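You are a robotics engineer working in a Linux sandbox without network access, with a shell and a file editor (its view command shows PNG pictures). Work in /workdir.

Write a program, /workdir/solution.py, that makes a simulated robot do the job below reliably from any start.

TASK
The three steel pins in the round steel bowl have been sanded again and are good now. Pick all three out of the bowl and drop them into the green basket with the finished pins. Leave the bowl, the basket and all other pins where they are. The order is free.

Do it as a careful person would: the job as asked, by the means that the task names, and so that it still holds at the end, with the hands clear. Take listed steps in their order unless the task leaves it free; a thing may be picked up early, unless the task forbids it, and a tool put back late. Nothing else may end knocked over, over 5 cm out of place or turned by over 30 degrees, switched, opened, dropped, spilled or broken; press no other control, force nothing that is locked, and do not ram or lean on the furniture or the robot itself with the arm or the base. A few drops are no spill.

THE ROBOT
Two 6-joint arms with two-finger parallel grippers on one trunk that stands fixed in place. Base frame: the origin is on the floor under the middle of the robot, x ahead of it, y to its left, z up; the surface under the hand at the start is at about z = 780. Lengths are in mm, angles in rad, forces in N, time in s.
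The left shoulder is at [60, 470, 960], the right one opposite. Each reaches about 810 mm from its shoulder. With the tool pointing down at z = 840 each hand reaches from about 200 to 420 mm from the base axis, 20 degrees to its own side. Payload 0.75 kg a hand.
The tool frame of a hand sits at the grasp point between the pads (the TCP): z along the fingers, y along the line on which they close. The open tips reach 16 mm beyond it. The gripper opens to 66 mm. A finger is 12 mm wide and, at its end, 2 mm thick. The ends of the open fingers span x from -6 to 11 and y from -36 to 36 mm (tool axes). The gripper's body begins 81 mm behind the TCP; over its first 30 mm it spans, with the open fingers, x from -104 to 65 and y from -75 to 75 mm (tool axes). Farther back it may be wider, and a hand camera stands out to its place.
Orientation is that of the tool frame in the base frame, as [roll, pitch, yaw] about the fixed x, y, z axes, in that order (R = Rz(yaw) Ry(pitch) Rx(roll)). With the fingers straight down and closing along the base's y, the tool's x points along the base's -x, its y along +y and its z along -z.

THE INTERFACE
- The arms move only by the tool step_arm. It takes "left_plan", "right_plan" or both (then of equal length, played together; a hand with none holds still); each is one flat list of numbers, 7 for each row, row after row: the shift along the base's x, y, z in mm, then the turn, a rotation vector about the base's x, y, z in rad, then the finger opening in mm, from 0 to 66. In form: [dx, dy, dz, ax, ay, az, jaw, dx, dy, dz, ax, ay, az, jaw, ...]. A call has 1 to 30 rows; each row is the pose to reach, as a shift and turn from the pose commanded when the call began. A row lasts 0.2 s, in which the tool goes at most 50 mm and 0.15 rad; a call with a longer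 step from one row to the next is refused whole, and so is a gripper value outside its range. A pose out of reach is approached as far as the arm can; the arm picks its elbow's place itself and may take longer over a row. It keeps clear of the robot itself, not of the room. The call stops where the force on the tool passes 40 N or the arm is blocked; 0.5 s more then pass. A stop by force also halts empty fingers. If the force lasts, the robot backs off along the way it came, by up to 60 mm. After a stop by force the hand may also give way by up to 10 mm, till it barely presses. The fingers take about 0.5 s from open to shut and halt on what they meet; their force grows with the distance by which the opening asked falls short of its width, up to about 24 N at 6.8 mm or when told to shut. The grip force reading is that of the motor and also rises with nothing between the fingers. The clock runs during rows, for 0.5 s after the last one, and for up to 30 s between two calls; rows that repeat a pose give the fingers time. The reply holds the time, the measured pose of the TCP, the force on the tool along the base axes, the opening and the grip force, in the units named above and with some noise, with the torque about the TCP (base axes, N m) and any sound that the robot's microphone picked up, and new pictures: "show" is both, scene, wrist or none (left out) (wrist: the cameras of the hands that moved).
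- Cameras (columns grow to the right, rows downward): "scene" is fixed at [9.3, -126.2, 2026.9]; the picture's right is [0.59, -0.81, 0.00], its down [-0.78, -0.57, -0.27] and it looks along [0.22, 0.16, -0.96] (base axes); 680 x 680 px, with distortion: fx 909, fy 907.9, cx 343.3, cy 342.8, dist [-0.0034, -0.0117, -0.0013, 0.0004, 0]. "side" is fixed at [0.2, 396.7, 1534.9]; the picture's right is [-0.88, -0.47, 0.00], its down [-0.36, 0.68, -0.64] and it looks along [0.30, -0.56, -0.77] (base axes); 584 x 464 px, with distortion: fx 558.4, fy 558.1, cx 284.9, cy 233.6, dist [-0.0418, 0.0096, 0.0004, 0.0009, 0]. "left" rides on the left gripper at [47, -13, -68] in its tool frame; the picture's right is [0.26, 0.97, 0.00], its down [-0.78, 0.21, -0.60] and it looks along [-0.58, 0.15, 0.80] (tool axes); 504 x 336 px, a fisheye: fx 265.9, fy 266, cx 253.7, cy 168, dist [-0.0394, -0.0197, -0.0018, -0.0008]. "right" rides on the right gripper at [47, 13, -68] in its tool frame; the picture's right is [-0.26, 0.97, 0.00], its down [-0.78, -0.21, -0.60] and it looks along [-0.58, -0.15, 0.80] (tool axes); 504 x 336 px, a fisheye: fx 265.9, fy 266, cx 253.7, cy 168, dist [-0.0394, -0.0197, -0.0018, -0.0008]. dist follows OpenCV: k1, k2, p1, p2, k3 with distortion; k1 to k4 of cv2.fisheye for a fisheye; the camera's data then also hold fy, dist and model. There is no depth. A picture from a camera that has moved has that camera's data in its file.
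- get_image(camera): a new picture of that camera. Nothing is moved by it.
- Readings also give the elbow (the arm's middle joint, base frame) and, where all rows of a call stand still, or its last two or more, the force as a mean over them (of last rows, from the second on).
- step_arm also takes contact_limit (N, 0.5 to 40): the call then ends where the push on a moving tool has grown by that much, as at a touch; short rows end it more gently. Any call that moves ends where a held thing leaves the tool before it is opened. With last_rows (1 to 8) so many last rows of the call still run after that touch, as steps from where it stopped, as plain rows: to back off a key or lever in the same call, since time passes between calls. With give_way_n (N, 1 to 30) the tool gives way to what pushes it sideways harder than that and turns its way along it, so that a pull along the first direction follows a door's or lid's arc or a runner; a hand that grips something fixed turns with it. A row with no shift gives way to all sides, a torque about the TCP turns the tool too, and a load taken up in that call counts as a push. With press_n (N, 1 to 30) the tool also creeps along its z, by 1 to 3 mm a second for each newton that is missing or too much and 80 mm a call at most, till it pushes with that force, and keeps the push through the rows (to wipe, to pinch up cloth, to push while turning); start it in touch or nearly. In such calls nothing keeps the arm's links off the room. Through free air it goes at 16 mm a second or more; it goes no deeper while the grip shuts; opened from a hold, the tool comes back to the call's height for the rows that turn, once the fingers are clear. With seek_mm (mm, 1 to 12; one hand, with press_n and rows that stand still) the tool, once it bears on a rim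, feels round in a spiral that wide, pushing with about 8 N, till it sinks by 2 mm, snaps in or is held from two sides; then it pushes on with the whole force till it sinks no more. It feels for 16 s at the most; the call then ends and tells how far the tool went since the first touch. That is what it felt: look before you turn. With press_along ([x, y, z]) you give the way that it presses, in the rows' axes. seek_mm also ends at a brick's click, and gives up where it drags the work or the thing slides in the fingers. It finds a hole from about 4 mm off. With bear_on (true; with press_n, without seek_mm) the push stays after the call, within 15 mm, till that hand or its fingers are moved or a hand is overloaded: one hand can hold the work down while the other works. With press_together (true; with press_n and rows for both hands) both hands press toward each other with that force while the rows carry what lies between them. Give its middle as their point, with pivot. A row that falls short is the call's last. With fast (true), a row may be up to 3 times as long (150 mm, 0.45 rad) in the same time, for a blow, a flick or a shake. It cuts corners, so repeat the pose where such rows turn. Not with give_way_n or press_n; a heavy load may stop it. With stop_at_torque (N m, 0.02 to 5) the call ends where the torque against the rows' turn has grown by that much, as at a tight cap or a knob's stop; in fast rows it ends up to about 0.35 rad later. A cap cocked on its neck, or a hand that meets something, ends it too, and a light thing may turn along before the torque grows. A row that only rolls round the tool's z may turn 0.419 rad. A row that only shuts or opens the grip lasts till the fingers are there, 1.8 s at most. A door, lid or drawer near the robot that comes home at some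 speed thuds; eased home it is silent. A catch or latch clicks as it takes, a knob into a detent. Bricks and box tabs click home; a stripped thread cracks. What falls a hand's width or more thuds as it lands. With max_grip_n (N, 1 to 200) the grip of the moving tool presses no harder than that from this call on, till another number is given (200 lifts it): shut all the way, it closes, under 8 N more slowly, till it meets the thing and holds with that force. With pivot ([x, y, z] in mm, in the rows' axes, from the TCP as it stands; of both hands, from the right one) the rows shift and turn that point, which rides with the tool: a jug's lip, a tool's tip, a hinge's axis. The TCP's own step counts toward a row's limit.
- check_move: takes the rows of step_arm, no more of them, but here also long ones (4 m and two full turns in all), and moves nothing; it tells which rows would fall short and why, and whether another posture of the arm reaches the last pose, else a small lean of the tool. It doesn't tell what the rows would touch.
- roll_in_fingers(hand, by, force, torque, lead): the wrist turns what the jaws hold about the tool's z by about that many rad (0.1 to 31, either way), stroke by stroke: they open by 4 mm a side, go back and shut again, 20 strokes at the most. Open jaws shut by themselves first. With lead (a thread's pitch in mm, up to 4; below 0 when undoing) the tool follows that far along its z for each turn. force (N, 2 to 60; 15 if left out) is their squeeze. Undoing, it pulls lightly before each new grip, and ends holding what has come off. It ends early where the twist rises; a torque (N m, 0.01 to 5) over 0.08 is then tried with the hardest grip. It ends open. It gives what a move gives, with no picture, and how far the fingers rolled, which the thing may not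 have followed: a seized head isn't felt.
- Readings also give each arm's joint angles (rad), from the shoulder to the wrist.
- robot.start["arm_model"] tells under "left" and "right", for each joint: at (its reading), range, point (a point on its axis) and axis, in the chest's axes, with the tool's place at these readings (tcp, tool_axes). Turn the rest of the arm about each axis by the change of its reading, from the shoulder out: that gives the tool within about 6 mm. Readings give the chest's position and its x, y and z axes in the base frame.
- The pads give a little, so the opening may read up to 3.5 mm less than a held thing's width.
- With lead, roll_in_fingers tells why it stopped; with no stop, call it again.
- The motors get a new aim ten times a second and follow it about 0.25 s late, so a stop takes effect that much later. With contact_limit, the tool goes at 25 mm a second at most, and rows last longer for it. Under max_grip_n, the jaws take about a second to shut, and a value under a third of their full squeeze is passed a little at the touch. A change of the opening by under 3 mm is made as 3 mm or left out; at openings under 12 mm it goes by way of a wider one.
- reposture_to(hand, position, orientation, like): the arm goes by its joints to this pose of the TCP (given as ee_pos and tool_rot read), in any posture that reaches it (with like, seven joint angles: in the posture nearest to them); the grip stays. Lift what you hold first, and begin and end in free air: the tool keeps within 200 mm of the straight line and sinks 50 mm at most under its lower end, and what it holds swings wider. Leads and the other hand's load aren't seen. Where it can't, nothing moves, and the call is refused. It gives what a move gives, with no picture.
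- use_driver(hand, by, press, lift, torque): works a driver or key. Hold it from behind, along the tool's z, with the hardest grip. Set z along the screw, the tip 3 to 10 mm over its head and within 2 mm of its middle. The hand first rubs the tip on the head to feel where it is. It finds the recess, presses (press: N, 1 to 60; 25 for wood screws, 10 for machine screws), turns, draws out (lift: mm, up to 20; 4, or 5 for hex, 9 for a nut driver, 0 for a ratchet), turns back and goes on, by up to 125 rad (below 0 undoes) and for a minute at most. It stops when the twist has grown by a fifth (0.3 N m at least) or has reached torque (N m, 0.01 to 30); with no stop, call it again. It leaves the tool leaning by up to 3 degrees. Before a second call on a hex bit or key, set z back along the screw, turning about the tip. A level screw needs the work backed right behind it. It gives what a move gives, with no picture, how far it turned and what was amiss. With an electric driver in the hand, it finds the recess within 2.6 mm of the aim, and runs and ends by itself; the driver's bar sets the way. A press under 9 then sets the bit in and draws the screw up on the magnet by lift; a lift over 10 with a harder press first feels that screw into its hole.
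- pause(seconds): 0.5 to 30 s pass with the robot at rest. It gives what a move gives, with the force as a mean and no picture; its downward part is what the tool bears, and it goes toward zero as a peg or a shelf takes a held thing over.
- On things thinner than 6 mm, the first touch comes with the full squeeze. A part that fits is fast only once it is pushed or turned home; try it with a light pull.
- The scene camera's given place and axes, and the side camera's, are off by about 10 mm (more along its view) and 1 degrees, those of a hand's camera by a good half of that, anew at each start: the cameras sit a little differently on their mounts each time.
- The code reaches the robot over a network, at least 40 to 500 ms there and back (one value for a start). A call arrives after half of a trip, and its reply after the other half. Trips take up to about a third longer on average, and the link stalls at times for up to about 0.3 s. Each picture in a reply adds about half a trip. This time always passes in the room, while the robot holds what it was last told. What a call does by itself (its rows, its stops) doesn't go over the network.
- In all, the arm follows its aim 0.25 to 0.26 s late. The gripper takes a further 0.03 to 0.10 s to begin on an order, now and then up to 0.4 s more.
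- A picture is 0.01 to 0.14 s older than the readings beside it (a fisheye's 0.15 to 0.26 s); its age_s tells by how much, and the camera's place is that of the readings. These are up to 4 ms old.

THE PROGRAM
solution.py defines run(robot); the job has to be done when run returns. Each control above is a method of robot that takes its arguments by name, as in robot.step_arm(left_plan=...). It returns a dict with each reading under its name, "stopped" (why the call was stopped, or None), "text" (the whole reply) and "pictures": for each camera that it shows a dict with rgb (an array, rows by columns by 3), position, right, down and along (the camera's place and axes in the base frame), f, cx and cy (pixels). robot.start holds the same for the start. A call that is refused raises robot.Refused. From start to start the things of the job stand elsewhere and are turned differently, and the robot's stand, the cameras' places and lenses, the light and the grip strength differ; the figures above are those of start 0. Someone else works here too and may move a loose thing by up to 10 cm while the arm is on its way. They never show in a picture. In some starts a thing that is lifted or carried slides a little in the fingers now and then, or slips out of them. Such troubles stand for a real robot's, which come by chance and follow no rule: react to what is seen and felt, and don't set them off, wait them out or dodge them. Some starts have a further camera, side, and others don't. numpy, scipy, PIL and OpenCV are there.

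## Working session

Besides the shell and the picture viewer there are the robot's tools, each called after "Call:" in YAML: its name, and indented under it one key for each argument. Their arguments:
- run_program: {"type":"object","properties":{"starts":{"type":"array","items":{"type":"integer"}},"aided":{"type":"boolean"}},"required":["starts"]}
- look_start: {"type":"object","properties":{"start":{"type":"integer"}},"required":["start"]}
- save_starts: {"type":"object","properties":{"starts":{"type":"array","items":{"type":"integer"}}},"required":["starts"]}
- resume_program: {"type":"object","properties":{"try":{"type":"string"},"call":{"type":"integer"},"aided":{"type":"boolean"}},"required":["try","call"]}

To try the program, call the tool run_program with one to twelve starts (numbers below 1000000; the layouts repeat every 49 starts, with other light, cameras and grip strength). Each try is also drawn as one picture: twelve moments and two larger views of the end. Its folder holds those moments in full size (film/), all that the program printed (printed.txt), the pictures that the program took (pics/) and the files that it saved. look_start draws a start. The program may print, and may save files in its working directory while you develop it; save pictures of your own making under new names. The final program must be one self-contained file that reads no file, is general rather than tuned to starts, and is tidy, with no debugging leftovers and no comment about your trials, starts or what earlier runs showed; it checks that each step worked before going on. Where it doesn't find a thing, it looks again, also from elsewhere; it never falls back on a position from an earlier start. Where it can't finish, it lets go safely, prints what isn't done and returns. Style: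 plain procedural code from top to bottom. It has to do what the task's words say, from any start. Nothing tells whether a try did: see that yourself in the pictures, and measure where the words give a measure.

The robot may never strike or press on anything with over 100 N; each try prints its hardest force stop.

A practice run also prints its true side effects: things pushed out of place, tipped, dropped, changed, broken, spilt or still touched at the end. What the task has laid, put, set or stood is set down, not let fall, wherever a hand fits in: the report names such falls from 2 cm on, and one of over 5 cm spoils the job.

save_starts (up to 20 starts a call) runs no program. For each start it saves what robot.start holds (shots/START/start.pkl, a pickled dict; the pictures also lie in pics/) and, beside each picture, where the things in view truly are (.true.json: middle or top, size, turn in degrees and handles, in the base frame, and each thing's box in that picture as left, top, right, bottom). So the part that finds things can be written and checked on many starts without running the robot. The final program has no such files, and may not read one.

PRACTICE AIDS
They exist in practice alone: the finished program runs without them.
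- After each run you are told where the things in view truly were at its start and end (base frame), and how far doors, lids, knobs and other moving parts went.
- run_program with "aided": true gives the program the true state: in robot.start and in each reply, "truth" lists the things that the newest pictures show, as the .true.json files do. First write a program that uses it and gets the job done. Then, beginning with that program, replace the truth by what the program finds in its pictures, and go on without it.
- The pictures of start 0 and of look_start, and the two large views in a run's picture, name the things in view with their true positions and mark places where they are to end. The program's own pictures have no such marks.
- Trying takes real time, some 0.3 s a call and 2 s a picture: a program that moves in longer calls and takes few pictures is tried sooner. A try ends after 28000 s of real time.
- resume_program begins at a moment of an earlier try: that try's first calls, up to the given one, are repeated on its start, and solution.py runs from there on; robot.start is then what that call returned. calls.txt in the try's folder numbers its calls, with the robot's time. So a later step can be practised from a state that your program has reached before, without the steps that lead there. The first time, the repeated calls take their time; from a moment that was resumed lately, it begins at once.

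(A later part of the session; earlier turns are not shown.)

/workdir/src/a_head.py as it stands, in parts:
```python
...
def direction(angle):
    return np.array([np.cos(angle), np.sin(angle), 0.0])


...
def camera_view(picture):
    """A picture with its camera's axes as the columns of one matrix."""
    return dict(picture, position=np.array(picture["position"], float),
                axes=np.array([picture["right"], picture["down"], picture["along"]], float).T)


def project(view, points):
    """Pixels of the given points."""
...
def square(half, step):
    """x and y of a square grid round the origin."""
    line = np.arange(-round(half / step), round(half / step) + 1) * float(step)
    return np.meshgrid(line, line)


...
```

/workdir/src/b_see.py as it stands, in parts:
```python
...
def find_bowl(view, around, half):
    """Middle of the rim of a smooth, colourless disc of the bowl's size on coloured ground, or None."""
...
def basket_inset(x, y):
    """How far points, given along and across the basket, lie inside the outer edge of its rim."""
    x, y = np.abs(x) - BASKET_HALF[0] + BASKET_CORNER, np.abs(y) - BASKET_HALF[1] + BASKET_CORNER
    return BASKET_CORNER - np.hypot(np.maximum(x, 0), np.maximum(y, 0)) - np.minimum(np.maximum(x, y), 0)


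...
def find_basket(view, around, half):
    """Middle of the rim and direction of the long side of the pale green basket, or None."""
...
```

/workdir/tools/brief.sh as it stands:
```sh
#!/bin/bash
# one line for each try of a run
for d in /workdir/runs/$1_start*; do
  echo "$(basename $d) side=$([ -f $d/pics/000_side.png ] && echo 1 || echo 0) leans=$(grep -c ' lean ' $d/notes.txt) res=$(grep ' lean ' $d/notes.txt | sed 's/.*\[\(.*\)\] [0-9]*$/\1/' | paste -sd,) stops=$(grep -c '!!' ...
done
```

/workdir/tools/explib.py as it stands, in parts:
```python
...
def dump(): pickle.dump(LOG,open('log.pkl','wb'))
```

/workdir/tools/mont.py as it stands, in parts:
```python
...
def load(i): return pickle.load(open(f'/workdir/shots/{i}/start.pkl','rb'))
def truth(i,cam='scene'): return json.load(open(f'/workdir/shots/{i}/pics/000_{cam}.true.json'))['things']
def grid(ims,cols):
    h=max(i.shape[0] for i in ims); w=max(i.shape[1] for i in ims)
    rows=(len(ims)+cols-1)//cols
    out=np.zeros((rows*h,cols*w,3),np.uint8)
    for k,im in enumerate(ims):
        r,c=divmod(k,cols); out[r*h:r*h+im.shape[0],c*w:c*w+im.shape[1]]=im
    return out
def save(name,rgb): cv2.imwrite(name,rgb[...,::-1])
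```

Call:
run_program:
  starts: [20,21,22,23,24,25,26,27,28,29]

```text
start 20: the program ran to its end; ended at 156 s after 95 calls; force stops 0; side effects: none; picture: runs/014_start20/film.png
truly, at the start (base frame, mm): rejected pin middle [346.0, -152.0, 788.0], turned -82.0 degrees; green basket middle [551.0, 129.0, 817.0], turned 92.0 degrees; rejected pin middle [360.0, -157.0, 788.0], turned 95.0 degrees; rejected pin middle [374.0, -155.0, 788.0], turned -96.0 degrees; steel bowl middle [360.0, -155.0, 809.0], turned -90.0 degrees; rough pin middle [416.0, -225.0, 784.0], turned -156.0 degrees; rough pin middle [402.0, -291.0, 784.0], turned 62.0 degrees; rough pin middle [453.0, -284.0, 793.0], turned 30.0 degrees; rough pin middle [407.0, -307.0, 788.0], turned -153.0 degrees; rough pin middle [439.0, -309.0, 795.0], turned -165.0 degrees; rough pin middle [465.0, -295.0, 800.0], turned -138.0 degrees; rough pin middle [452.0, -262.0, 784.0], turned 36.0 degrees; rough pin middle [438.0, -286.0, 784.0], turned -9.0 degrees; rough pin middle [443.0, -318.0, 796.0], turned -170.0 degrees; rough pin middle [493.0, -252.0, 797.0], turned 99.0 degrees; rough pin middle [426.0, -304.0, 784.0], turned -32.0 degrees
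truly, at the end (base frame, mm): rejected pin middle [436.0, 68.0, 787.0], turned -125.0 degrees; green basket middle [551.0, 129.0, 817.0], turned 92.0 degrees; rejected pin middle [436.0, 99.0, 787.0], turned 57.0 degrees; rejected pin middle [461.0, 69.0, 787.0], turned -127.0 degrees; tare key middle [332.0, 455.0, 817.0], slid to -0.0 (shut 0.0, open 2.0); on-off key middle [339.0, 419.0, 817.0], slid to -0.0 (shut 0.0, open 2.0); sanding sponge middle [355.0, -422.0, 793.0]; parts scale middle [392.0, 487.0, 802.0], turned -80.0 degrees; rough pin middle [421.0, -393.0, 784.0], turned 83.0 degrees; rough pin middle [438.0, -415.0, 784.0], turned -47.0 degrees; rough pin middle [440.0, -431.0, 784.0], turned 125.0 degrees; rough pin middle [443.0, -403.0, 784.0], turned 128.0 degrees; rough pin middle [428.0, -339.0, 784.0], turned 9.0 degrees; rough pin middle [407.0, -307.0, 788.0], turned -153.0 degrees; rough pin middle [410.0, -319.0, 784.0], turned -146.0 degrees; rough pin middle [439.0, -360.0, 784.0], turned -79.0 degrees
truly, parts that move: tare key slides from 0 (shut) to 2 (open) mm: -0 at the start, -0 to -0 on the way, -0 at the end; on-off key slides from 0 (shut) to 2 (open) mm: -0 at the start, -0 to -0 on the way, -0 at the end
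Done: all three pins are in the basket.

start 21: the program ran to its end; ended at 157 s after 92 calls; force stops 0; side effects: none; picture: runs/014_start21/film.png
truly, at the start (base frame, mm): rejected pin middle [296.0, -152.0, 788.0], turned -82.0 degrees; green basket middle [404.0, 83.0, 817.0], turned 81.0 degrees; rejected pin middle [310.0, -157.0, 788.0], turned 95.0 degrees; rejected pin middle [324.0, -155.0, 788.0], turned -96.0 degrees; finished pin middle [381.0, 52.0, 787.0], turned 85.0 degrees; finished pin middle [409.0, 58.0, 787.0], turned 162.0 degrees; finished pin middle [401.0, 106.0, 787.0], turned 28.0 degrees; steel bowl middle [310.0, -155.0, 809.0], turned -90.0 degrees; finished pin middle [425.0, 127.0, 787.0], turned -175.0 degrees; rough pin middle [389.0, -309.0, 795.0], turned -165.0 degrees; rough pin middle [415.0, -296.0, 800.0], turned -138.0 degrees; rough pin middle [392.0, -318.0, 796.0], turned -170.0 degrees; rough pin middle [357.0, -307.0, 788.0], turned -153.0 degrees; rough pin middle [403.0, -284.0, 793.0], turned 30.0 degrees; rough pin middle [352.0, -291.0, 784.0], turned 62.0 degrees; rough pin middle [409.0, -308.0, 793.0], turned -72.0 degrees
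truly, at the end (base frame, mm): rejected pin middle [284.0, 45.0, 787.0], turned -114.0 degrees; green basket middle [404.0, 83.0, 817.0], turned 81.0 degrees; rejected pin middle [323.0, 41.0, 787.0], turned 62.0 degrees; rejected pin middle [304.0, 44.0, 787.0], turned -116.0 degrees; tare key middle [282.0, 455.0, 817.0], slid to -0.0 (shut 0.0, open 2.0); on-off key middle [289.0, 419.0, 817.0], slid to -0.0 (shut 0.0, open 2.0); sanding sponge middle [305.0, -422.0, 793.0]; parts scale middle [342.0, 487.0, 802.0], turned -80.0 degrees; rough pin middle [371.0, -393.0, 784.0], turned 83.0 degrees; rough pin middle [388.0, -415.0, 784.0], turned -47.0 degrees; rough pin middle [390.0, -431.0, 784.0], turned 125.0 degrees; rough pin middle [393.0, -403.0, 784.0], turned 128.0 degrees; rough pin middle [398.0, -379.0, 784.0], turned -161.0 degrees; rough pin middle [415.0, -418.0, 784.0], turned 47.0 degrees; rough pin middle [389.0, -360.0, 784.0], turned -79.0 degrees; rough pin middle [418.0, -430.0, 784.0], turned 59.0 degrees
truly, parts that move: on-off key slides from 0 (shut) to 2 (open) mm: -0 at the start, -0 to -0 on the way, -0 at the end; tare key slides from 0 (shut) to 2 (open) mm: -0 at the start, -0 to -0 on the way, -0 at the end
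Done: all three pins are in the basket.

start 22: the program ran to its end; ended at 131 s after 90 calls; force stops 0; side effects: none; picture: runs/014_start22/film.png
truly, at the start (base frame, mm): rejected pin middle [346.0, -152.0, 788.0], turned -82.0 degrees; green basket middle [529.0, 107.0, 817.0], turned 95.0 degrees; rejected pin middle [360.0, -157.0, 788.0], turned 95.0 degrees; rejected pin middle [374.0, -155.0, 788.0], turned -96.0 degrees; steel bowl middle [360.0, -155.0, 809.0], turned -90.0 degrees; finished pin middle [514.0, 71.0, 787.0], turned 99.0 degrees; rough pin middle [416.0, -225.0, 784.0], turned -156.0 degrees; rough pin middle [402.0, -291.0, 784.0], turned 62.0 degrees; finished pin middle [521.0, 129.0, 787.0], turned 42.0 degrees; rough pin middle [407.0, -307.0, 788.0], turned -153.0 degrees; rough pin middle [453.0, -284.0, 793.0], turned 30.0 degrees; rough pin middle [439.0, -309.0, 795.0], turned -165.0 degrees; finished pin middle [540.0, 84.0, 787.0], turned 176.0 degrees; rough pin middle [438.0, -286.0, 784.0], turned -9.0 degrees; rough pin middle [426.0, -304.0, 784.0], turned -32.0 degrees; rough pin middle [410.0, -319.0, 784.0], turned -146.0 degrees
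truly, at the end (base frame, mm): rejected pin middle [415.0, 32.0, 787.0], turned -123.0 degrees; green basket middle [529.0, 107.0, 817.0], turned 95.0 degrees; rejected pin middle [411.0, 55.0, 787.0], turned 58.0 degrees; rejected pin middle [439.0, 33.0, 787.0], turned -125.0 degrees; tare key middle [332.0, 455.0, 817.0], slid to -0.0 (shut 0.0, open 2.0); on-off key middle [339.0, 419.0, 817.0], slid to -0.0 (shut 0.0, open 2.0); sanding sponge middle [355.0, -422.0, 793.0]; parts scale middle [392.0, 487.0, 802.0], turned -80.0 degrees; rough pin middle [421.0, -393.0, 784.0], turned 83.0 degrees; rough pin middle [438.0, -415.0, 784.0], turned -47.0 degrees; rough pin middle [440.0, -431.0, 784.0], turned 125.0 degrees; rough pin middle [443.0, -403.0, 784.0], turned 128.0 degrees; rough pin middle [427.0, -339.0, 784.0], turned 9.0 degrees; rough pin middle [407.0, -307.0, 788.0], turned -153.0 degrees; rough pin middle [410.0, -319.0, 784.0], turned -146.0 degrees; rough pin middle [439.0, -360.0, 784.0], turned -79.0 degrees
truly, parts that move: tare key slides from 0 (shut) to 2 (open) mm: -0 at the start, -0 to -0 on the way, -0 at the end; on-off key slides from 0 (shut) to 2 (open) mm: -0 at the start, -0 to -0 on the way, -0 at the end
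Done: all three pins are in the basket.

start 23: the program ran to its end; ended at 145 s after 98 calls; force stops 0; side effects: none; picture: runs/014_start23/film.png
truly, at the start (base frame, mm): rejected pin middle [296.0, -152.0, 788.0], turned -82.0 degrees; green basket middle [371.0, 130.0, 817.0], turned -95.0 degrees; rejected pin middle [310.0, -157.0, 788.0], turned 95.0 degrees; rejected pin middle [324.0, -155.0, 788.0], turned -96.0 degrees; finished pin middle [353.0, 85.0, 787.0], turned 9.0 degrees; open pin bag middle [558.0, -169.0, 881.0]; rough pin middle [415.0, -295.0, 800.0], turned -138.0 degrees; finished pin middle [375.0, 107.0, 787.0], turned -148.0 degrees; rough pin middle [389.0, -309.0, 795.0], turned -165.0 degrees; rough pin middle [428.0, -299.0, 798.0], turned 120.0 degrees; rough pin middle [403.0, -284.0, 793.0], turned 30.0 degrees; rough pin middle [393.0, -318.0, 796.0], turned -170.0 degrees; rough pin middle [450.0, -283.0, 799.0], turned -2.0 degrees; rough pin middle [422.0, -308.0, 797.0], turned -93.0 degrees; rough pin middle [443.0, -252.0, 797.0], turned 99.0 degrees; rough pin middle [439.0, -277.0, 796.0], turned 30.0 degrees
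truly, at the end (base frame, mm): rejected pin middle [246.0, 82.0, 787.0], turned -109.0 degrees; green basket middle [371.0, 130.0, 817.0], turned -95.0 degrees; rejected pin middle [238.0, 88.0, 787.0], turned 71.0 degrees; rejected pin middle [260.0, 79.0, 787.0], turned -111.0 degrees; tare key middle [282.0, 455.0, 817.0], slid to -0.0 (shut 0.0, open 2.0); on-off key middle [289.0, 419.0, 817.0], slid to -0.0 (shut 0.0, open 2.0); sanding sponge middle [305.0, -422.0, 793.0]; parts scale middle [342.0, 487.0, 802.0], turned -80.0 degrees; rough pin middle [371.0, -393.0, 784.0], turned 83.0 degrees; rough pin middle [388.0, -415.0, 784.0], turned -47.0 degrees; rough pin middle [390.0, -431.0, 784.0], turned 125.0 degrees; rough pin middle [393.0, -403.0, 784.0], turned 128.0 degrees; rough pin middle [398.0, -379.0, 784.0], turned -161.0 degrees; rough pin middle [389.0, -360.0, 784.0], turned -79.0 degrees; rough pin middle [415.0, -418.0, 784.0], turned 47.0 degrees; rough pin middle [378.0, -339.0, 784.0], turned 9.0 degrees
truly, parts that move: tare key slides from 0 (shut) to 2 (open) mm: -0 at the start, -0 to -0 on the way, -0 at the end; on-off key slides from 0 (shut) to 2 (open) mm: -0 at the start, -0 to -0 on the way, -0 at the end
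Done: all three pins are in the basket.

start 24: the program ran to its end; ended at 162 s after 92 calls; force stops 0; side effects: none; picture: runs/014_start24/film.png
truly, at the start (base frame, mm): rejected pin middle [296.0, -52.0, 788.0], turned -82.0 degrees; green basket middle [378.0, 262.0, 817.0], turned 1.0 degrees; rejected pin middle [310.0, -57.0, 788.0], turned 95.0 degrees; rejected pin middle [324.0, -55.0, 788.0], turned -96.0 degrees; steel bowl middle [310.0, -55.0, 809.0], turned -90.0 degrees; rough pin middle [366.0, -125.0, 784.0], turned -156.0 degrees; rough pin middle [403.0, -184.0, 793.0], turned 30.0 degrees; rough pin middle [415.0, -195.0, 800.0], turned -138.0 degrees; rough pin middle [389.0, -209.0, 795.0], turned -165.0 degrees; rough pin middle [352.0, -191.0, 784.0], turned 62.0 degrees; rough pin middle [357.0, -207.0, 788.0], turned -153.0 degrees; rough pin middle [402.0, -162.0, 784.0], turned 36.0 degrees; rough pin middle [393.0, -218.0, 796.0], turned -170.0 degrees; rough pin middle [388.0, -186.0, 784.0], turned -9.0 degrees; rough pin middle [443.0, -152.0, 797.0], turned 99.0 degrees; rough pin middle [412.0, -191.0, 792.0], turned 56.0 degrees
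truly, at the end (base frame, mm): rejected pin middle [366.0, 149.0, 787.0], turned -118.0 degrees; green basket middle [378.0, 262.0, 817.0], turned 1.0 degrees; rejected pin middle [346.0, 148.0, 787.0], turned 64.0 degrees; rejected pin middle [324.0, 147.0, 787.0], turned -115.0 degrees; on-off key middle [289.0, 519.0, 817.0], slid to -0.0 (shut 0.0, open 2.0); tare key middle [282.0, 555.0, 817.0], slid to -0.0 (shut 0.0, open 2.0); sanding sponge middle [305.0, -322.0, 793.0]; parts scale middle [342.0, 587.0, 802.0], turned -80.0 degrees; rough pin middle [390.0, -331.0, 784.0], turned 125.0 degrees; rough pin middle [429.0, -385.0, 784.0], turned 35.0 degrees; pink rag middle [359.0, -590.0, 783.0], its own corners [[305.0, -546.0, 781.0], [303.0, -551.0, 783.0], [304.0, -553.0, 784.0], [307.0, -548.0, 787.0]], 27% lying open; rough pin middle [388.0, -315.0, 784.0], turned -47.0 degrees; finished pin middle [344.0, 280.0, 787.0], turned 5.0 degrees; rough pin middle [371.0, -293.0, 784.0], turned 83.0 degrees; rough pin middle [418.0, -329.0, 784.0], turned 59.0 degrees; rough pin middle [393.0, -303.0, 784.0], turned 128.0 degrees
truly, parts that move: on-off key slides from 0 (shut) to 2 (open) mm: -0 at the start, -0 to -0 on the way, -0 at the end; tare key slides from 0 (shut) to 2 (open) mm: -0 at the start, -0 to -0 on the way, -0 at the end
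Done: all three pins are in the basket.

start 25: the program ran to its end; ended at 142 s after 89 calls; force stops 0; side effects: none; picture: runs/014_start25/film.png
truly, at the start (base frame, mm): rejected pin middle [296.0, -152.0, 788.0], turned -82.0 degrees; green basket middle [427.0, 104.0, 817.0], turned 100.0 degrees; rejected pin middle [310.0, -157.0, 788.0], turned 95.0 degrees; rejected pin middle [324.0, -155.0, 788.0], turned -96.0 degrees; steel bowl middle [310.0, -155.0, 809.0], turned -90.0 degrees; rough pin middle [389.0, -309.0, 795.0], turned -165.0 degrees; rough pin middle [357.0, -307.0, 788.0], turned -153.0 degrees; rough pin middle [392.0, -318.0, 796.0], turned -170.0 degrees; rough pin middle [415.0, -296.0, 800.0], turned -138.0 degrees; rough pin middle [352.0, -291.0, 784.0], turned 62.0 degrees; rough pin middle [403.0, -284.0, 793.0], turned 30.0 degrees; rough pin middle [366.0, -225.0, 784.0], turned -156.0 degrees; rough pin middle [409.0, -308.0, 793.0], turned -72.0 degrees; rough pin middle [376.0, -304.0, 784.0], turned -32.0 degrees; rough pin middle [412.0, -291.0, 792.0], turned 56.0 degrees; rough pin middle [381.0, -320.0, 787.0], turned 20.0 degrees
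truly, at the end (base frame, mm): rejected pin middle [323.0, 26.0, 787.0], turned -118.0 degrees; green basket middle [427.0, 104.0, 817.0], turned 100.0 degrees; rejected pin middle [347.0, 28.0, 787.0], turned 60.0 degrees; rejected pin middle [318.0, 55.0, 787.0], turned -116.0 degrees; tare key middle [282.0, 455.0, 817.0], slid to -0.0 (shut 0.0, open 2.0); on-off key middle [289.0, 419.0, 817.0], slid to -0.0 (shut 0.0, open 2.0); sanding sponge middle [305.0, -422.0, 793.0]; parts scale middle [342.0, 487.0, 802.0], turned -80.0 degrees; rough pin middle [371.0, -393.0, 784.0], turned 83.0 degrees; rough pin middle [388.0, -415.0, 784.0], turned -47.0 degrees; rough pin middle [390.0, -431.0, 784.0], turned 125.0 degrees; rough pin middle [393.0, -403.0, 784.0], turned 128.0 degrees; rough pin middle [398.0, -379.0, 784.0], turned -161.0 degrees; rough pin middle [389.0, -360.0, 784.0], turned -79.0 degrees; rough pin middle [377.0, -339.0, 784.0], turned 9.0 degrees; rough pin middle [415.0, -418.0, 784.0], turned 47.0 degrees
truly, parts that move: tare key slides from 0 (shut) to 2 (open) mm: -0 at the start, -0 to -0 on the way, -0 at the end; on-off key slides from 0 (shut) to 2 (open) mm: -0 at the start, -0 to -0 on the way, -0 at the end
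Done: all three pins are in the basket.

start 26: the program ran to its end; ended at 134 s after 91 calls; force stops 0; side effects: none; picture: runs/014_start26/film.png
truly, at the start (base frame, mm): rejected pin middle [296.0, -52.0, 788.0], turned -82.0 degrees; green basket middle [512.0, 209.0, 817.0], turned 90.0 degrees; rejected pin middle [310.0, -57.0, 788.0], turned 95.0 degrees; rejected pin middle [324.0, -55.0, 788.0], turned -96.0 degrees; steel bowl middle [310.0, -55.0, 809.0], turned -90.0 degrees; rough pin middle [366.0, -125.0, 784.0], turned -156.0 degrees; rough pin middle [403.0, -184.0, 793.0], turned 30.0 degrees; rough pin middle [415.0, -196.0, 800.0], turned -138.0 degrees; rough pin middle [352.0, -191.0, 784.0], turned 62.0 degrees; rough pin middle [402.0, -162.0, 784.0], turned 36.0 degrees; rough pin middle [389.0, -209.0, 795.0], turned -165.0 degrees; rough pin middle [443.0, -152.0, 797.0], turned 99.0 degrees; rough pin middle [357.0, -207.0, 788.0], turned -153.0 degrees; rough pin middle [388.0, -186.0, 784.0], turned -9.0 degrees; rough pin middle [412.0, -191.0, 792.0], turned 56.0 degrees; rough pin middle [392.0, -218.0, 796.0], turned -170.0 degrees
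truly, at the end (base frame, mm): rejected pin middle [394.0, 155.0, 787.0], turned -119.0 degrees; green basket middle [512.0, 209.0, 817.0], turned 90.0 degrees; rejected pin middle [408.0, 152.0, 787.0], turned 60.0 degrees; rejected pin middle [422.0, 152.0, 787.0], turned -121.0 degrees; on-off key middle [289.0, 519.0, 817.0], slid to -0.0 (shut 0.0, open 2.0); tare key middle [282.0, 555.0, 817.0], slid to -0.0 (shut 0.0, open 2.0); sanding sponge middle [305.0, -322.0, 793.0]; parts scale middle [342.0, 587.0, 802.0], turned -80.0 degrees; rough pin middle [390.0, -331.0, 784.0], turned 125.0 degrees; rough pin middle [429.0, -385.0, 784.0], turned 35.0 degrees; rough pin middle [388.0, -315.0, 784.0], turned -47.0 degrees; pink rag middle [358.0, -590.0, 783.0], its own corners [[305.0, -546.0, 781.0], [303.0, -551.0, 783.0], [304.0, -553.0, 784.0], [306.0, -548.0, 787.0]], 27% lying open; rough pin middle [371.0, -293.0, 784.0], turned 83.0 degrees; rough pin middle [418.0, -330.0, 784.0], turned 59.0 degrees; rough pin middle [393.0, -303.0, 784.0], turned 128.0 degrees; rough pin middle [415.0, -318.0, 784.0], turned 47.0 degrees
truly, parts that move: on-off key slides from 0 (shut) to 2 (open) mm: -0 at the start, -0 to -0 on the way, -0 at the end; tare key slides from 0 (shut) to 2 (open) mm: -0 at the start, -0 to -0 on the way, -0 at the end
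Done: all three pins are in the basket.

start 27: the program ran to its end; ended at 148 s after 92 calls; force stops 1, the hardest at 40 N; side effects: none; picture: runs/014_start27/film.png
truly, at the start (base frame, mm): rejected pin middle [396.0, -102.0, 788.0], turned -82.0 degrees; green basket middle [583.0, 148.0, 817.0], turned -84.0 degrees; rejected pin middle [410.0, -107.0, 788.0], turned 95.0 degrees; rejected pin middle [424.0, -105.0, 788.0], turned -96.0 degrees; steel bowl middle [410.0, -105.0, 809.0], turned -90.0 degrees; rough pin middle [452.0, -241.0, 784.0], turned 62.0 degrees; rough pin middle [466.0, -175.0, 784.0], turned -156.0 degrees; rough pin middle [457.0, -257.0, 788.0], turned -153.0 degrees; rough pin middle [460.0, -269.0, 784.0], turned -146.0 degrees; rough pin middle [489.0, -259.0, 795.0], turned -165.0 degrees; rough pin middle [476.0, -254.0, 784.0], turned -32.0 degrees; rough pin middle [488.0, -236.0, 784.0], turned -9.0 degrees; rough pin middle [503.0, -234.0, 793.0], turned 30.0 degrees; rough pin middle [493.0, -268.0, 796.0], turned -170.0 degrees; rough pin middle [481.0, -270.0, 787.0], turned 20.0 degrees; rough pin middle [476.0, -277.0, 784.0], turned 14.0 degrees
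truly, at the end (base frame, mm): rejected pin middle [469.0, 79.0, 787.0], turned -127.0 degrees; green basket middle [583.0, 148.0, 817.0], turned -84.0 degrees; rejected pin middle [490.0, 83.0, 787.0], turned 52.0 degrees; rejected pin middle [470.0, 114.0, 787.0], turned -125.0 degrees; on-off key middle [389.0, 469.0, 817.0], slid to -0.0 (shut 0.0, open 2.0); tare key middle [382.0, 505.0, 817.0], slid to -0.0 (shut 0.0, open 2.0); sanding sponge middle [405.0, -372.0, 793.0]; parts scale middle [442.0, 537.0, 802.0], turned -80.0 degrees; rough pin middle [471.0, -343.0, 784.0], turned 83.0 degrees; rough pin middle [490.0, -381.0, 784.0], turned 125.0 degrees; rough pin middle [488.0, -365.0, 784.0], turned -47.0 degrees; rough pin middle [493.0, -353.0, 784.0], turned 128.0 degrees; rough pin middle [515.0, -368.0, 784.0], turned 47.0 degrees; rough pin middle [518.0, -379.0, 784.0], turned 59.0 degrees; rough pin middle [498.0, -329.0, 784.0], turned -161.0 degrees; rough pin middle [478.0, -289.0, 784.0], turned 9.0 degrees
truly, parts that move: on-off key slides from 0 (shut) to 2 (open) mm: -0 at the start, -0 to -0 on the way, -0 at the end; tare key slides from 0 (shut) to 2 (open) mm: -0 at the start, -0 to -0 on the way, -0 at the end
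Done: all three pins are in the basket.

start 28: the program ran to its end; ended at 129 s after 89 calls; force stops 0; side effects: none; picture: runs/014_start28/film.png
truly, at the start (base frame, mm): rejected pin middle [296.0, -102.0, 788.0], turned -82.0 degrees; green basket middle [467.0, 128.0, 817.0], turned 92.0 degrees; rejected pin middle [310.0, -107.0, 788.0], turned 95.0 degrees; rejected pin middle [324.0, -105.0, 788.0], turned -96.0 degrees; steel bowl middle [310.0, -105.0, 809.0], turned -90.0 degrees; rough pin middle [366.0, -175.0, 784.0], turned -156.0 degrees; finished pin middle [450.0, 93.0, 787.0], turned 96.0 degrees; rough pin middle [352.0, -241.0, 784.0], turned 62.0 degrees; rough pin middle [403.0, -234.0, 793.0], turned 30.0 degrees; rough pin middle [402.0, -212.0, 784.0], turned 36.0 degrees; rough pin middle [357.0, -257.0, 788.0], turned -153.0 degrees; rough pin middle [415.0, -245.0, 800.0], turned -138.0 degrees; rough pin middle [389.0, -259.0, 795.0], turned -165.0 degrees; rough pin middle [388.0, -236.0, 784.0], turned -9.0 degrees; rough pin middle [443.0, -202.0, 797.0], turned 99.0 degrees; rough pin middle [412.0, -241.0, 792.0], turned 56.0 degrees
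truly, at the end (base frame, mm): rejected pin middle [380.0, 75.0, 787.0], turned -120.0 degrees; green basket middle [467.0, 128.0, 817.0], turned 92.0 degrees; rejected pin middle [398.0, 74.0, 787.0], turned 59.0 degrees; rejected pin middle [357.0, 70.0, 787.0], turned -118.0 degrees; on-off key middle [289.0, 469.0, 817.0], slid to -0.0 (shut 0.0, open 2.0); tare key middle [282.0, 505.0, 817.0], slid to -0.0 (shut 0.0, open 2.0); sanding sponge middle [305.0, -372.0, 793.0]; parts scale middle [342.0, 537.0, 802.0], turned -80.0 degrees; rough pin middle [390.0, -381.0, 784.0], turned 125.0 degrees; rough pin middle [371.0, -343.0, 784.0], turned 83.0 degrees; rough pin middle [388.0, -365.0, 784.0], turned -47.0 degrees; rough pin middle [393.0, -353.0, 784.0], turned 128.0 degrees; rough pin middle [429.0, -435.0, 784.0], turned 35.0 degrees; rough pin middle [418.0, -379.0, 784.0], turned 59.0 degrees; rough pin middle [415.0, -368.0, 784.0], turned 47.0 degrees; rough pin middle [412.0, -344.0, 784.0], turned 80.0 degrees
truly, parts that move: on-off key slides from 0 (shut) to 2 (open) mm: -0 at the start, -0 to -0 on the way, -0 at the end; tare key slides from 0 (shut) to 2 (open) mm: -0 at the start, -0 to -0 on the way, -0 at the end
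Done: all three pins are in the basket.

start 29: the program ran to its end; ended at 155 s after 91 calls; force stops 0; side effects: none; picture: runs/014_start29/film.png
truly, at the start (base frame, mm): rejected pin middle [296.0, -152.0, 788.0], turned -82.0 degrees; green basket middle [490.0, 81.0, 817.0], turned -99.0 degrees; rejected pin middle [310.0, -157.0, 788.0], turned 95.0 degrees; rejected pin middle [324.0, -155.0, 788.0], turned -96.0 degrees; steel bowl middle [310.0, -155.0, 809.0], turned -90.0 degrees; finished pin middle [469.0, 37.0, 787.0], turned 5.0 degrees; finished pin middle [493.0, 58.0, 787.0], turned -152.0 degrees; finished pin middle [484.0, 106.0, 787.0], turned -18.0 degrees; rough pin middle [366.0, -225.0, 784.0], turned -156.0 degrees; finished pin middle [513.0, 112.0, 787.0], turned -95.0 degrees; rough pin middle [352.0, -291.0, 784.0], turned 62.0 degrees; rough pin middle [357.0, -307.0, 788.0], turned -153.0 degrees; rough pin middle [389.0, -309.0, 795.0], turned -165.0 degrees; rough pin middle [403.0, -284.0, 793.0], turned 30.0 degrees; rough pin middle [415.0, -296.0, 800.0], turned -138.0 degrees; rough pin middle [392.0, -318.0, 796.0], turned -170.0 degrees
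truly, at the end (base frame, mm): rejected pin middle [367.0, 43.0, 787.0], turned -122.0 degrees; green basket middle [490.0, 81.0, 817.0], turned -99.0 degrees; rejected pin middle [389.0, 42.0, 787.0], turned 56.0 degrees; rejected pin middle [406.0, 35.0, 787.0], turned -126.0 degrees; tare key middle [282.0, 455.0, 817.0], slid to -0.0 (shut 0.0, open 2.0); on-off key middle [289.0, 419.0, 817.0], slid to -0.0 (shut 0.0, open 2.0); sanding sponge middle [305.0, -422.0, 793.0]; parts scale middle [342.0, 487.0, 802.0], turned -80.0 degrees; rough pin middle [371.0, -393.0, 784.0], turned 83.0 degrees; rough pin middle [388.0, -415.0, 784.0], turned -47.0 degrees; rough pin middle [390.0, -431.0, 784.0], turned 125.0 degrees; rough pin middle [393.0, -403.0, 784.0], turned 128.0 degrees; rough pin middle [398.0, -379.0, 784.0], turned -161.0 degrees; rough pin middle [415.0, -418.0, 784.0], turned 47.0 degrees; rough pin middle [389.0, -360.0, 784.0], turned -79.0 degrees; rough pin middle [418.0, -430.0, 784.0], turned 59.0 degrees
truly, parts that move: tare key slides from 0 (shut) to 2 (open) mm: -0 at the start, -0 to -0 on the way, -0 at the end; on-off key slides from 0 (shut) to 2 (open) mm: -0 at the start, -0 to -0 on the way, -0 at the end
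Done: all three pins are in the basket.
```

```bash
cd /workdir && tools/brief.sh 014; grep -h " lean " runs/014*/notes.txt | cut -d' ' -f3-; grep -v "steer\|down \|  \. " runs/014_start27/notes.txt | cut -c1-300; grep -h "risen" runs/01[34]*/notes.txt | awk '{print $6}' | tr -d ']' | sort -n | head -5
```

```text
014_start20 side=1 leans=1 res=3.1 5.6 stops=0 shut=5.00@1.46 5.00@1.55 5.00@1.49  t152 count 4 3 3 0 [0.1 -0.3 0.0] nref=3 nre=3
014_start21 side=1 leans=1 res=3.5 7.3 stops=0 shut=5.10@1.02 5.10@0.86 5.10@0.95  t153 count 4 3 3 0 [1.2 0.5 0.0] nref=3 nre=3
014_start22 side=1 leans=1 res=3.6 9.4 stops=0 shut=5.10@0.96 5.10@0.96 5.10@1.35  t128 count 4 3 3 0 [1.1 0.3 0.0] nref=3 nre=3
014_start23 side=1 leans=1 res=2.5 4.5 stops=0 shut=5.10@1.30 5.10@1.24 5.10@1.29  t141 count 4 3 3 0 [0.1 0.3 0.0] nref=3 nre=5
014_start24 side=1 leans=1 res=3.1 5.8 stops=0 shut=4.90@1.25 4.90@1.00 4.90@1.34  t158 count 4 3 3 0 [0.6 -0.4 0.0] nref=3 nre=3
014_start25 side=1 leans=1 res=3.2 5.5 stops=0 shut=5.10@0.56 5.10@0.65 5.10@0.49  t138 count 4 3 3 0 [-0.9 -0.9 0.0] nref=3 nre=3
014_start26 side=1 leans=1 res=2.2 4.4 stops=0 shut=5.30@0.99 5.30@0.73 5.30@0.88  t131 count 4 3 3 0 [0.1 -0.2 0.0] nref=3 nre=3
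014_start27 side=1 leans=1 res=3.7 7.0 stops=22 shut=5.10@1.31 5.10@1.14 5.10@0.54  t144 count 4 3 3 0 [-4.1 -0.1 0.0] nref=3 nre=3
014_start28 side=1 leans=1 res=3.8 7.5 stops=0 shut=5.10@0.99 5.10@0.03 5.10@-0.04  t126 count 4 3 3 0 [0.1 -0.7 0.0] nref=3 nre=3
014_start29 side=1 leans=1 res=3.0 5.8 stops=0 shut=5.00@1.45 5.00@1.37 5.00@1.34  t151 count 4 3 3 0 [0.0 0.1 0.0] nref=3 nre=3
lean [-0.4 -0.7 1.7] [359.7 -157.7 835.4] [3.1 5.6] 265
lean [-2.6 -2.3 0.4] [309.2 -152.9 837.9] [3.5 7.3] 250
lean [3.7 2.1 -0.8] [362.1 -156.8 833.9] [3.6 9.4] 238
lean [-0.5 -0.8 0.6] [310.4 -156.6 835.8] [2.5 4.5] 250
lean [-2.2 -1.7 1.7] [309.6 -55.9 834.2] [3.1 5.8] 247
lean [2.1 0.2 -1.9] [312.1 -157.9 835.3] [3.2 5.5] 270
lean [-0.0 -1.3 1.5] [310.9 -57.2 835.2] [2.2 4.4] 239
lean [-3.4 -0.2 2.6] [407.8 -101.3 836.3] [3.7 7.0] 246
lean [2.6 0.3 -0.5] [312.1 -107.1 835.7] [3.8 7.5] 239
lean [-1.1 -2.1 2.7] [310.5 -158.1 836.4] [3.0 5.8] 253
#20 t28 lean [-3.4 -0.2 2.6] [407.8 -101.3 836.3] [3.7 7.0] 246
#27 t31 count 4 0 0 0 [0.0 0.0 0.0]
#32 t46 refind [0.0 1.4 0.0] -0.97 0.84 32.00
#37 t52 floor 0.97 (7.20, 6.50, 8.30)
#38 t53 eased 1.18 (-0.60, -0.30, 0.70)
#39 t55 shut 5.10 1.31 14.50 9.27 0.00
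#42 t60 recheck [-0.2 -0.1 0.8] -0.14 -0.25
#43 t62 release [-107.3 -68.4 68.2] [-1.2 -3.2 -0.9] 29.00 (-6.40, -9.60, 2.90)
#45 t66 risen [-3.9 -6.8 -17.5]
#48 t70 count 4 1 1 0 [0.8 0.3 0.0]
#53 t84 refind [0.4 1.0 0.0] 0.30 0.90 32.00
#57 t88 floor 1.23 (5.80, 5.50, 9.10)
#58 t90 eased 1.33 (6.90, 6.20, 3.00)
#59 t91 shut 5.10 1.14 14.50 21.50 0.00
#62 t96 recheck [-0.2 -0.1 -0.1] -0.08 -0.08
#63 t98 release [-87.6 -65.8 75.1] [-1.6 -3.8 -3.1] 33.00 (-9.40, -12.80, 3.10)
#65 t102 risen [-2.6 -4.3 -17.5]
#66 t102   !! step_arm stopped in row 2 (right hand): the force on the tool passed its limit at 40 N (the readings are from after the stop); the commanded pose is now the measured one (stops so far: 1, the hardest at 40 N, stopped in row 2 (right hand): the force on the tool passed its limit at 40 N
#67 t107   !! step_arm None (stops so far: 1, the hardest at 40 N)
#69 t107 count 4 2 2 0 [0.7 0.4 0.0]
#70 t114   !! step_arm None (stops so far: 1, the hardest at 40 N)
#71 t114   !! step_arm None (stops so far: 1, the hardest at 40 N)
#72 t117   !! step_arm None (stops so far: 1, the hardest at 40 N)
#73 t119   !! step_arm None (stops so far: 1, the hardest at 40 N)
#74 t120   !! step_arm None (stops so far: 1, the hardest at 40 N)
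#74 t120 refind [0.5 2.0 0.0] 0.00 0.93 32.00
#75 t121   !! step_arm None (stops so far: 1, the hardest at 40 N)
#76 t122   !! step_arm None (stops so far: 1, the hardest at 40 N)
#77 t124   !! step_arm None (stops so far: 1, the hardest at 40 N)
#78 t124   !! step_arm None (stops so far: 1, the hardest at 40 N)
#79 t125   !! step_arm None (stops so far: 1, the hardest at 40 N)
#80 t126   !! step_arm None (stops so far: 1, the hardest at 40 N)
#80 t126 floor 1.12 (2.00, 2.90, 6.00)
#81 t127   !! step_arm None (stops so far: 1, the hardest at 40 N)
#81 t127 eased 0.92 (9.10, 10.60, 1.60)
#82 t129   !! step_arm None (stops so far: 1, the hardest at 40 N)
#82 t129 shut 5.10 0.54 18.00 7.36 7.00
#83 t131   !! step_arm None (stops so far: 1, the hardest at 40 N)
#84 t134   !! step_arm None (stops so far: 1, the hardest at 40 N)
#85 t134 recheck [0.1 -0.1 -0.1] 0.05 -0.08
#86 t136   !! step_arm None (stops so far: 1, the hardest at 40 N)
#86 t136 release [-111.3 -38.4 69.1] [2.4 0.7 4.0] 35.00 (-2.90, -5.70, 3.70)
#87 t138   !! step_arm None (stops so far: 1, the hardest at 40 N)
#88 t139   !! step_arm None (stops so far: 1, the hardest at 40 N)
#88 t139 risen [0.3 -2.8 -15.5]
#89 t144   !! step_arm None (stops so far: 1, the hardest at 40 N)
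#91 t144 count 4 3 3 0 [-4.1 -0.1 0.0]
#92 t148   !! step_arm None (stops so far: 1, the hardest at 40 N)
-20.1
-19.3
-17.8
-17.7
-17.6
```

```bash
cd /workdir && grep "basket\|recheck\|release\|count" runs/014_start23/notes.txt | cut -c1-150; cat > tools/rechk.py <<'E'
import pickle,sys,glob,numpy as np
sys.path.insert(0,'/workdir/tools'); import mont
exec(''.join(open(f'/workdir/src/{n}').read() for n in ('a_head.py','b_see.py')))
L=pickle.load(open(f'/workdir/runs/{sys.argv[1]}/log.pkl','rb'))
ims=[]
for l in L:
    if l[1]=='find_basket':
        v=l[2][0]; b=l[3]; im=v['rgb'].copy()
        if b:
            x,y=square(190,1.0); m=np.abs(basket_inset(x,y))<0.5
            P=b['centre']+x[m,None]*direction(b['angle'])+y[m,None]*direction(b['angle']+np.pi/2)
            for u in project(v,P)[::4]: cv2.circle(im,tuple(np.round(u).astype(int)),0,(255,0,0),-1)
            c=project(v,b['centre']).astype(int); im=im[max(c[1]-170,0):c[1]+170,max(c[0]-170,0):c[0]+170]
        ims.append(im)
mont.save('/workdir/view/rechk.png',mont.grid(ims[:8],4))
E
python3 tools/rechk.py 014_start23
```

```text
#26 t28   . find_basket {centre:[367.5 130.4 852.3] angle:3.07 match:0.40}
#27 t28   . pins_in_basket ({centre:[387.5 164.5 787.3] angle:1.59 match:0.83}, {centre:[371.5 108.4 787.3] angle:0.57 match:0.80}, {centre:[349.5 85.
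#27 t28 count 4 0 0 0 [0.0 0.0 0.0]
#44 t55   . find_basket {centre:[360.5 128.3 852.2] angle:3.02 match:0.37}
#44 t55 recheck [-7.1 -2.1 -0.1] -2.53 -2.09
#45 t58 release [-111.6 -44.3 48.1] [-2.0 -4.4 -2.3] 2.00 (-10.90, -32.40, -1.40)
#49 t66   . find_basket {centre:[366.0 135.0 852.2] angle:0.00 match:0.36}
#50 t66   . pins_in_basket ({centre:[242.0 82.0 787.2] angle:1.26 match:0.90}, {centre:[387.0 165.0 787.2] angle:1.59 match:0.83}, {centre:[349.0 85.0
#50 t66 count 4 1 1 0 [0.4 0.2 0.0]
#64 t89   . find_basket {centre:[360.3 128.9 852.5] angle:3.03 match:0.36}
#64 t89 recheck [-5.7 -6.1 0.3] 173.47 -4.85
#65 t89   . pins_in_basket ({centre:[387.3 164.9 787.5] angle:1.58 match:0.84}, {centre:[372.3 108.9 787.5] angle:0.57 match:0.83}, {centre:[348.3 84.
#67 t93   . find_basket {centre:[360.3 128.8 852.5] angle:3.03 match:0.36}
#67 t93 recheck [-0.0 -0.1 0.0] 0.05 0.15
#68 t96 release [-95.6 -44.3 36.0] [-2.8 -3.7 -1.6] 3.00 (-11.70, -30.80, -0.40)
#72 t103   . find_basket {centre:[365.9 134.9 852.5] angle:-0.00 match:0.37}
#73 t103   . pins_in_basket ({centre:[241.9 81.7 787.5] angle:1.25 match:0.91}, {centre:[255.0 77.9 787.5] angle:1.25 match:0.88}, {centre:[387.0 164.
#73 t103 count 4 2 2 0 [0.4 0.3 0.0]
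#88 t128   . find_basket {centre:[360.1 129.6 852.5] angle:3.03 match:0.36}
#88 t128 recheck [-5.8 -5.4 -0.0] 173.84 -3.37
#89 t128   . pins_in_basket ({centre:[387.1 164.6 787.5] angle:1.59 match:0.84}, {centre:[371.1 108.6 787.5] angle:0.57 match:0.82}, {centre:[349.2 85
#91 t132   . find_basket {centre:[359.9 128.0 852.5] angle:3.03 match:0.37}
#91 t132 recheck [-0.2 -1.5 0.0] -0.11 1.34
#92 t134 release [-120.1 -40.6 54.0] [-1.3 -2.7 -0.1] 3.00 (-4.10, -11.20, 2.80)
#96 t141   . find_basket {centre:[366.0 134.9 852.5] angle:-0.00 match:0.37}
#97 t141   . pins_in_basket ({centre:[255.0 77.9 787.5] angle:1.23 match:0.88}, {centre:[234.0 85.9 787.5] angle:1.25 match:0.85}, {centre:[242.0 81.9
#97 t141 count 4 3 3 0 [0.1 0.3 0.0]
```

View /workdir/view/rechk.png

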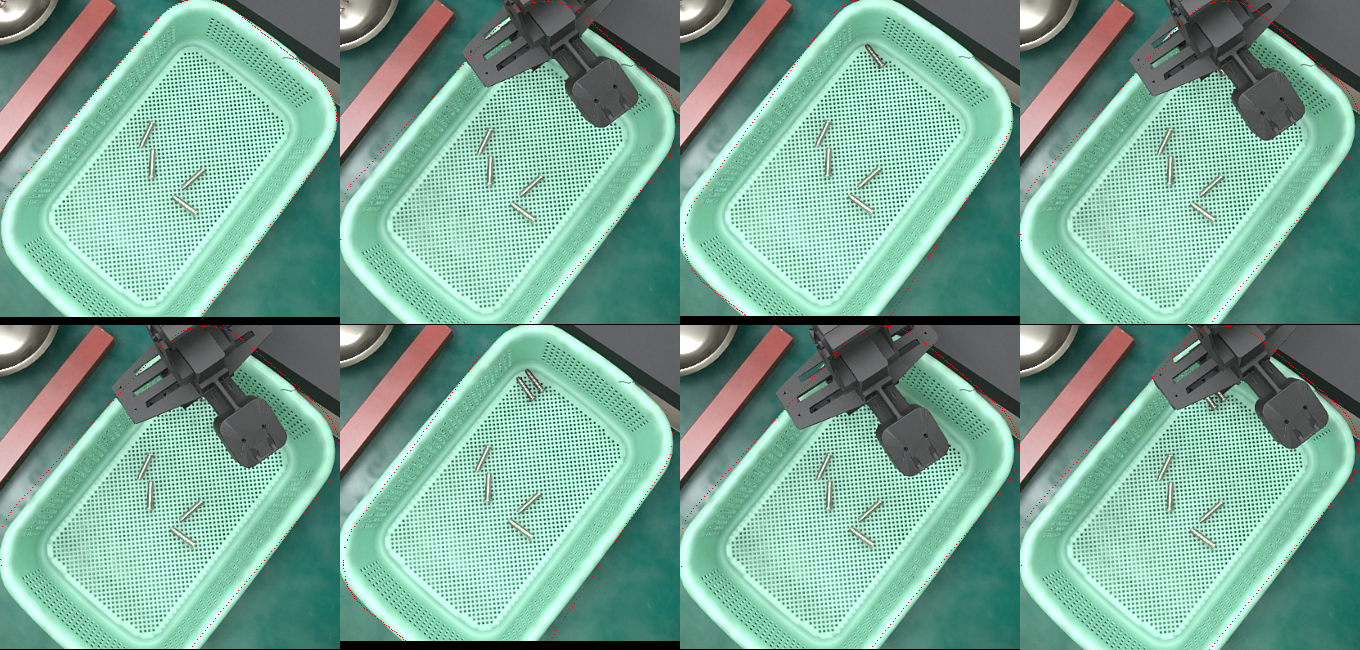

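```bash
cd /workdir && cat > tools/bask_data.py <<'E'
import pickle,sys,glob,re,json,numpy as np
sys.path.insert(0,'/workdir/tools'); import mont
exec(''.join(open(f'/workdir/src/{n}').read() for n in ('a_head.py','b_see.py')))
T={}
for i in range(20):
    th=mont.truth(i)+mont.truth(i,'side')
    b=[t for t in th if 'basket' in str(t.get('name'))][0]; p=[t for t in th if 'rejected' in str(t.get('name'))]
    if i==0: print(b,p[0])
    T[i]=(b,p)
E
python3 tools/bask_data.py; python3 - <<'E'
import glob,re
v=[]
for f in glob.glob('/workdir/runs/*/notes.txt'):
    m=[float(x) for x in re.findall(r'find_basket \{.*?match:([\d.]+)',open(f).read())]
    if m: v.append((min(m),m[0],f.split('/')[-2]))
print(sorted(v)[:12])
E
```

```text
{'name': 'green basket', 'centre': [371.0, 129.0, 817.0], 'size': [229.0, 355.0, 74.0], 'yaw': 87.0, 'tilt': 0, 'foot_top_z': [780.0, 854.0], 'box': [219, 164, 470, 407]} {'name': 'rejected pin', 'centre': [296.0, -102.0, 788.0], 'size': [32.0, 11.0, 11.0], 'yaw': -82.0, 'tilt': 4, 'foot_top_z': [782.0, 795.0], 'box': [435, 416, 458, 431]}
[(0.34, 0.35, '006_start8'), (0.36, 0.4, '014_start23'), (0.39, 0.43, '012_start62'), (0.41, 0.41, '014_start22'), (0.44, 0.44, '011_start56'), (0.44, 0.58, '012_start57'), (0.46, 0.51, '012_start58'), (0.47, 0.47, '005_start3'), (0.48, 0.48, '007_start16'), (0.5, 0.56, '013_start735003'), (0.51, 0.64, '011_start54'), (0.52, 0.57, '014_start29')]
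```

```bash
cd /workdir && cat > tools/bask_data.py <<'E'
import pickle,sys,glob,re,json,os,numpy as np
sys.path.insert(0,'/workdir/tools'); import mont
exec(''.join(open(f'/workdir/src/{n}').read() for n in ('a_head.py','b_see.py')))
T={}
for i in range(20):
    th=mont.truth(i)+mont.truth(i,'side')
    b=[t for t in th if 'basket' in str(t.get('name'))][0]; p=[t for t in th if 'rejected' in str(t.get('name'))]
    m=np.mean([t['centre'] for t in p[:3]],0)
    T[i]=(np.array(b['centre'][:2]),b['yaw']+90,np.array([m[0],round(m[1])]))
for i,(x,y,a,bx,by) in {20:(551,129,92,360,-155),21:(404,83,81,310,-155),22:(529,107,95,360,-155),23:(371,130,-95,310,-155),24:(378,262,1,310,-55),25:(427,104,100,310,-155),26:(512,209,90,310,-55),27:(583,148,-84,410,-105),28:(467,128,92,310,-105),29:(490,81,-99,310,-155)}.items():
    T[i]=(np.array([x,y]),a+90,np.array([bx,by]))
D=[];seen=set()
for d in sorted(glob.glob('/workdir/runs/*_start*'),reverse=True):
    s=int(d.split('start')[1])
    if s in seen or not os.path.exists(d+'/log.pkl') or int(os.path.basename(d)[:3]) in (8,9): continue
    L=pickle.load(open(d+'/log.pkl','rb'))
    pics=[(l[3]['pictures']) for l in L if l[0]=='call' and l[1]=='get_image']
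    sc=[p['scene'] for p in pics if 'scene' in p]; sd=[p['side'] for p in pics if 'side' in p]
    if not sc: continue
    seen.add(s); tb,ta,bowl=T[s%49]
    for name,ps in (('scene',sc),('side',sd)):
        if not ps: continue
        v0=camera_view(ps[0]); b=find_bowl(v0,np.array([350,-100,835.5]),250)
        if b is None: print('no bowl',s,name); continue
        off=np.r_[bowl,835.5]-b
        pick=[ps[0]]+([ps[4],ps[-1]] if name=='scene' and len(ps)>6 else [])
        for k,p in enumerate(pick):
            v=camera_view(p); v['position']=v['position']+off
            D.append((s,name,k,v,tb,ta))
pickle.dump(D,open('/workdir/tools/bask.pkl','wb')); print(len(D),len(seen))
E
python3 tools/bask_data.py; cat > tools/bask2.py <<'E'
import pickle,sys,numpy as np
from multiprocessing import Pool
exec(''.join(open(f'/workdir/src/{n}').read() for n in ('a_head.py','b_see.py')))
cv2.setNumThreads(1)
D=pickle.load(open('/workdir/tools/bask.pkl','rb'))
def one(i):
    s,name,k,v,tb,ta=D[i]; b=find_basket(v,np.array([450,120,852.]),300)
    if b is None: return (i,s,name,k,999,0,0)
    return (i,s,name,k,round(float(np.hypot(*(b['centre'][:2]-tb))),1),round(float((np.degrees(b['angle'])-ta+90)%180-90),1),round(float(b['match']),2))
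with Pool(8) as p: R=p.map(one,range(len(D)))
for name in ('scene','side'):
    r=[x for x in R if x[2]==name]
    print(name,len(r),'err',np.percentile([x[4] for x in r],[50,90,100]),'ang',np.percentile([abs(x[5]) for x in r],[50,90,100]),'match',np.percentile([x[6] for x in r],[0,10,50]))
    print(' low',sorted(r,key=lambda x:x[6])[:8]); print(' far',sorted(r,key=lambda x:-x[4])[:6])
E
nproc; time python3 tools/bask2.py
```

```text
160 54
2
scene 124 err [ 4.5  8.6 10.2] ang [0.4  1.37 4.2 ] match [0.32  0.443 0.74 ]
 low [(150, 8, 'scene', 0, 3.0, -1.0, 0.32), (24, 23, 'scene', 0, 8.5, 4.2, 0.37), (25, 23, 'scene', 1, 8.6, 4.2, 0.37), (26, 23, 'scene', 2, 8.5, 4.2, 0.37), (28, 22, 'scene', 0, 6.1, 0.8, 0.41), (88, 62, 'scene', 0, 8.6, 1.7, 0.41), (29, 22, 'scene', 1, 6.1, 0.8, 0.42), (30, 22, 'scene', 2, 6.2, 0.8, 0.42)]
 far [(46, 98004, 'scene', 2, 10.2, 1.0, 0.74), (44, 98004, 'scene', 0, 10.1, 1.0, 0.74), (45, 98004, 'scene', 1, 10.1, 1.0, 0.74), (124, 53, 'scene', 0, 9.8, 0.5, 0.74), (4, 28, 'scene', 0, 9.7, -0.1, 0.82), (5, 28, 'scene', 1, 9.7, -0.2, 0.82)]
side 36 err [  4.5   8.8 999. ] ang [0.45 1.05 2.  ] match [0.    0.515 0.755]
 low [(159, 3, 'side', 0, 999, 0, 0), (75, 490001, 'side', 0, 2.9, 0.0, 0.32), (3, 29, 'side', 0, 15.0, 0.8, 0.51), (83, 245011, 'side', 0, 3.0, 2.0, 0.51), (115, 56, 'side', 0, 8.7, -1.3, 0.52), (107, 58, 'side', 0, 14.6, 0.5, 0.57), (119, 55, 'side', 0, 7.4, -0.4, 0.59), (39, 20, 'side', 0, 2.0, -1.0, 0.6)]
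 far [(159, 3, 'side', 0, 999, 0, 0), (3, 29, 'side', 0, 15.0, 0.8, 0.51), (107, 58, 'side', 0, 14.6, 0.5, 0.57), (11, 27, 'side', 0, 8.9, 0.2, 0.83), (115, 56, 'side', 0, 8.7, -1.3, 0.52), (131, 50, 'side', 0, 7.9, 0.6, 0.81)]
real	0m32.288s
user	1m2.237s
sys	0m1.056s
```

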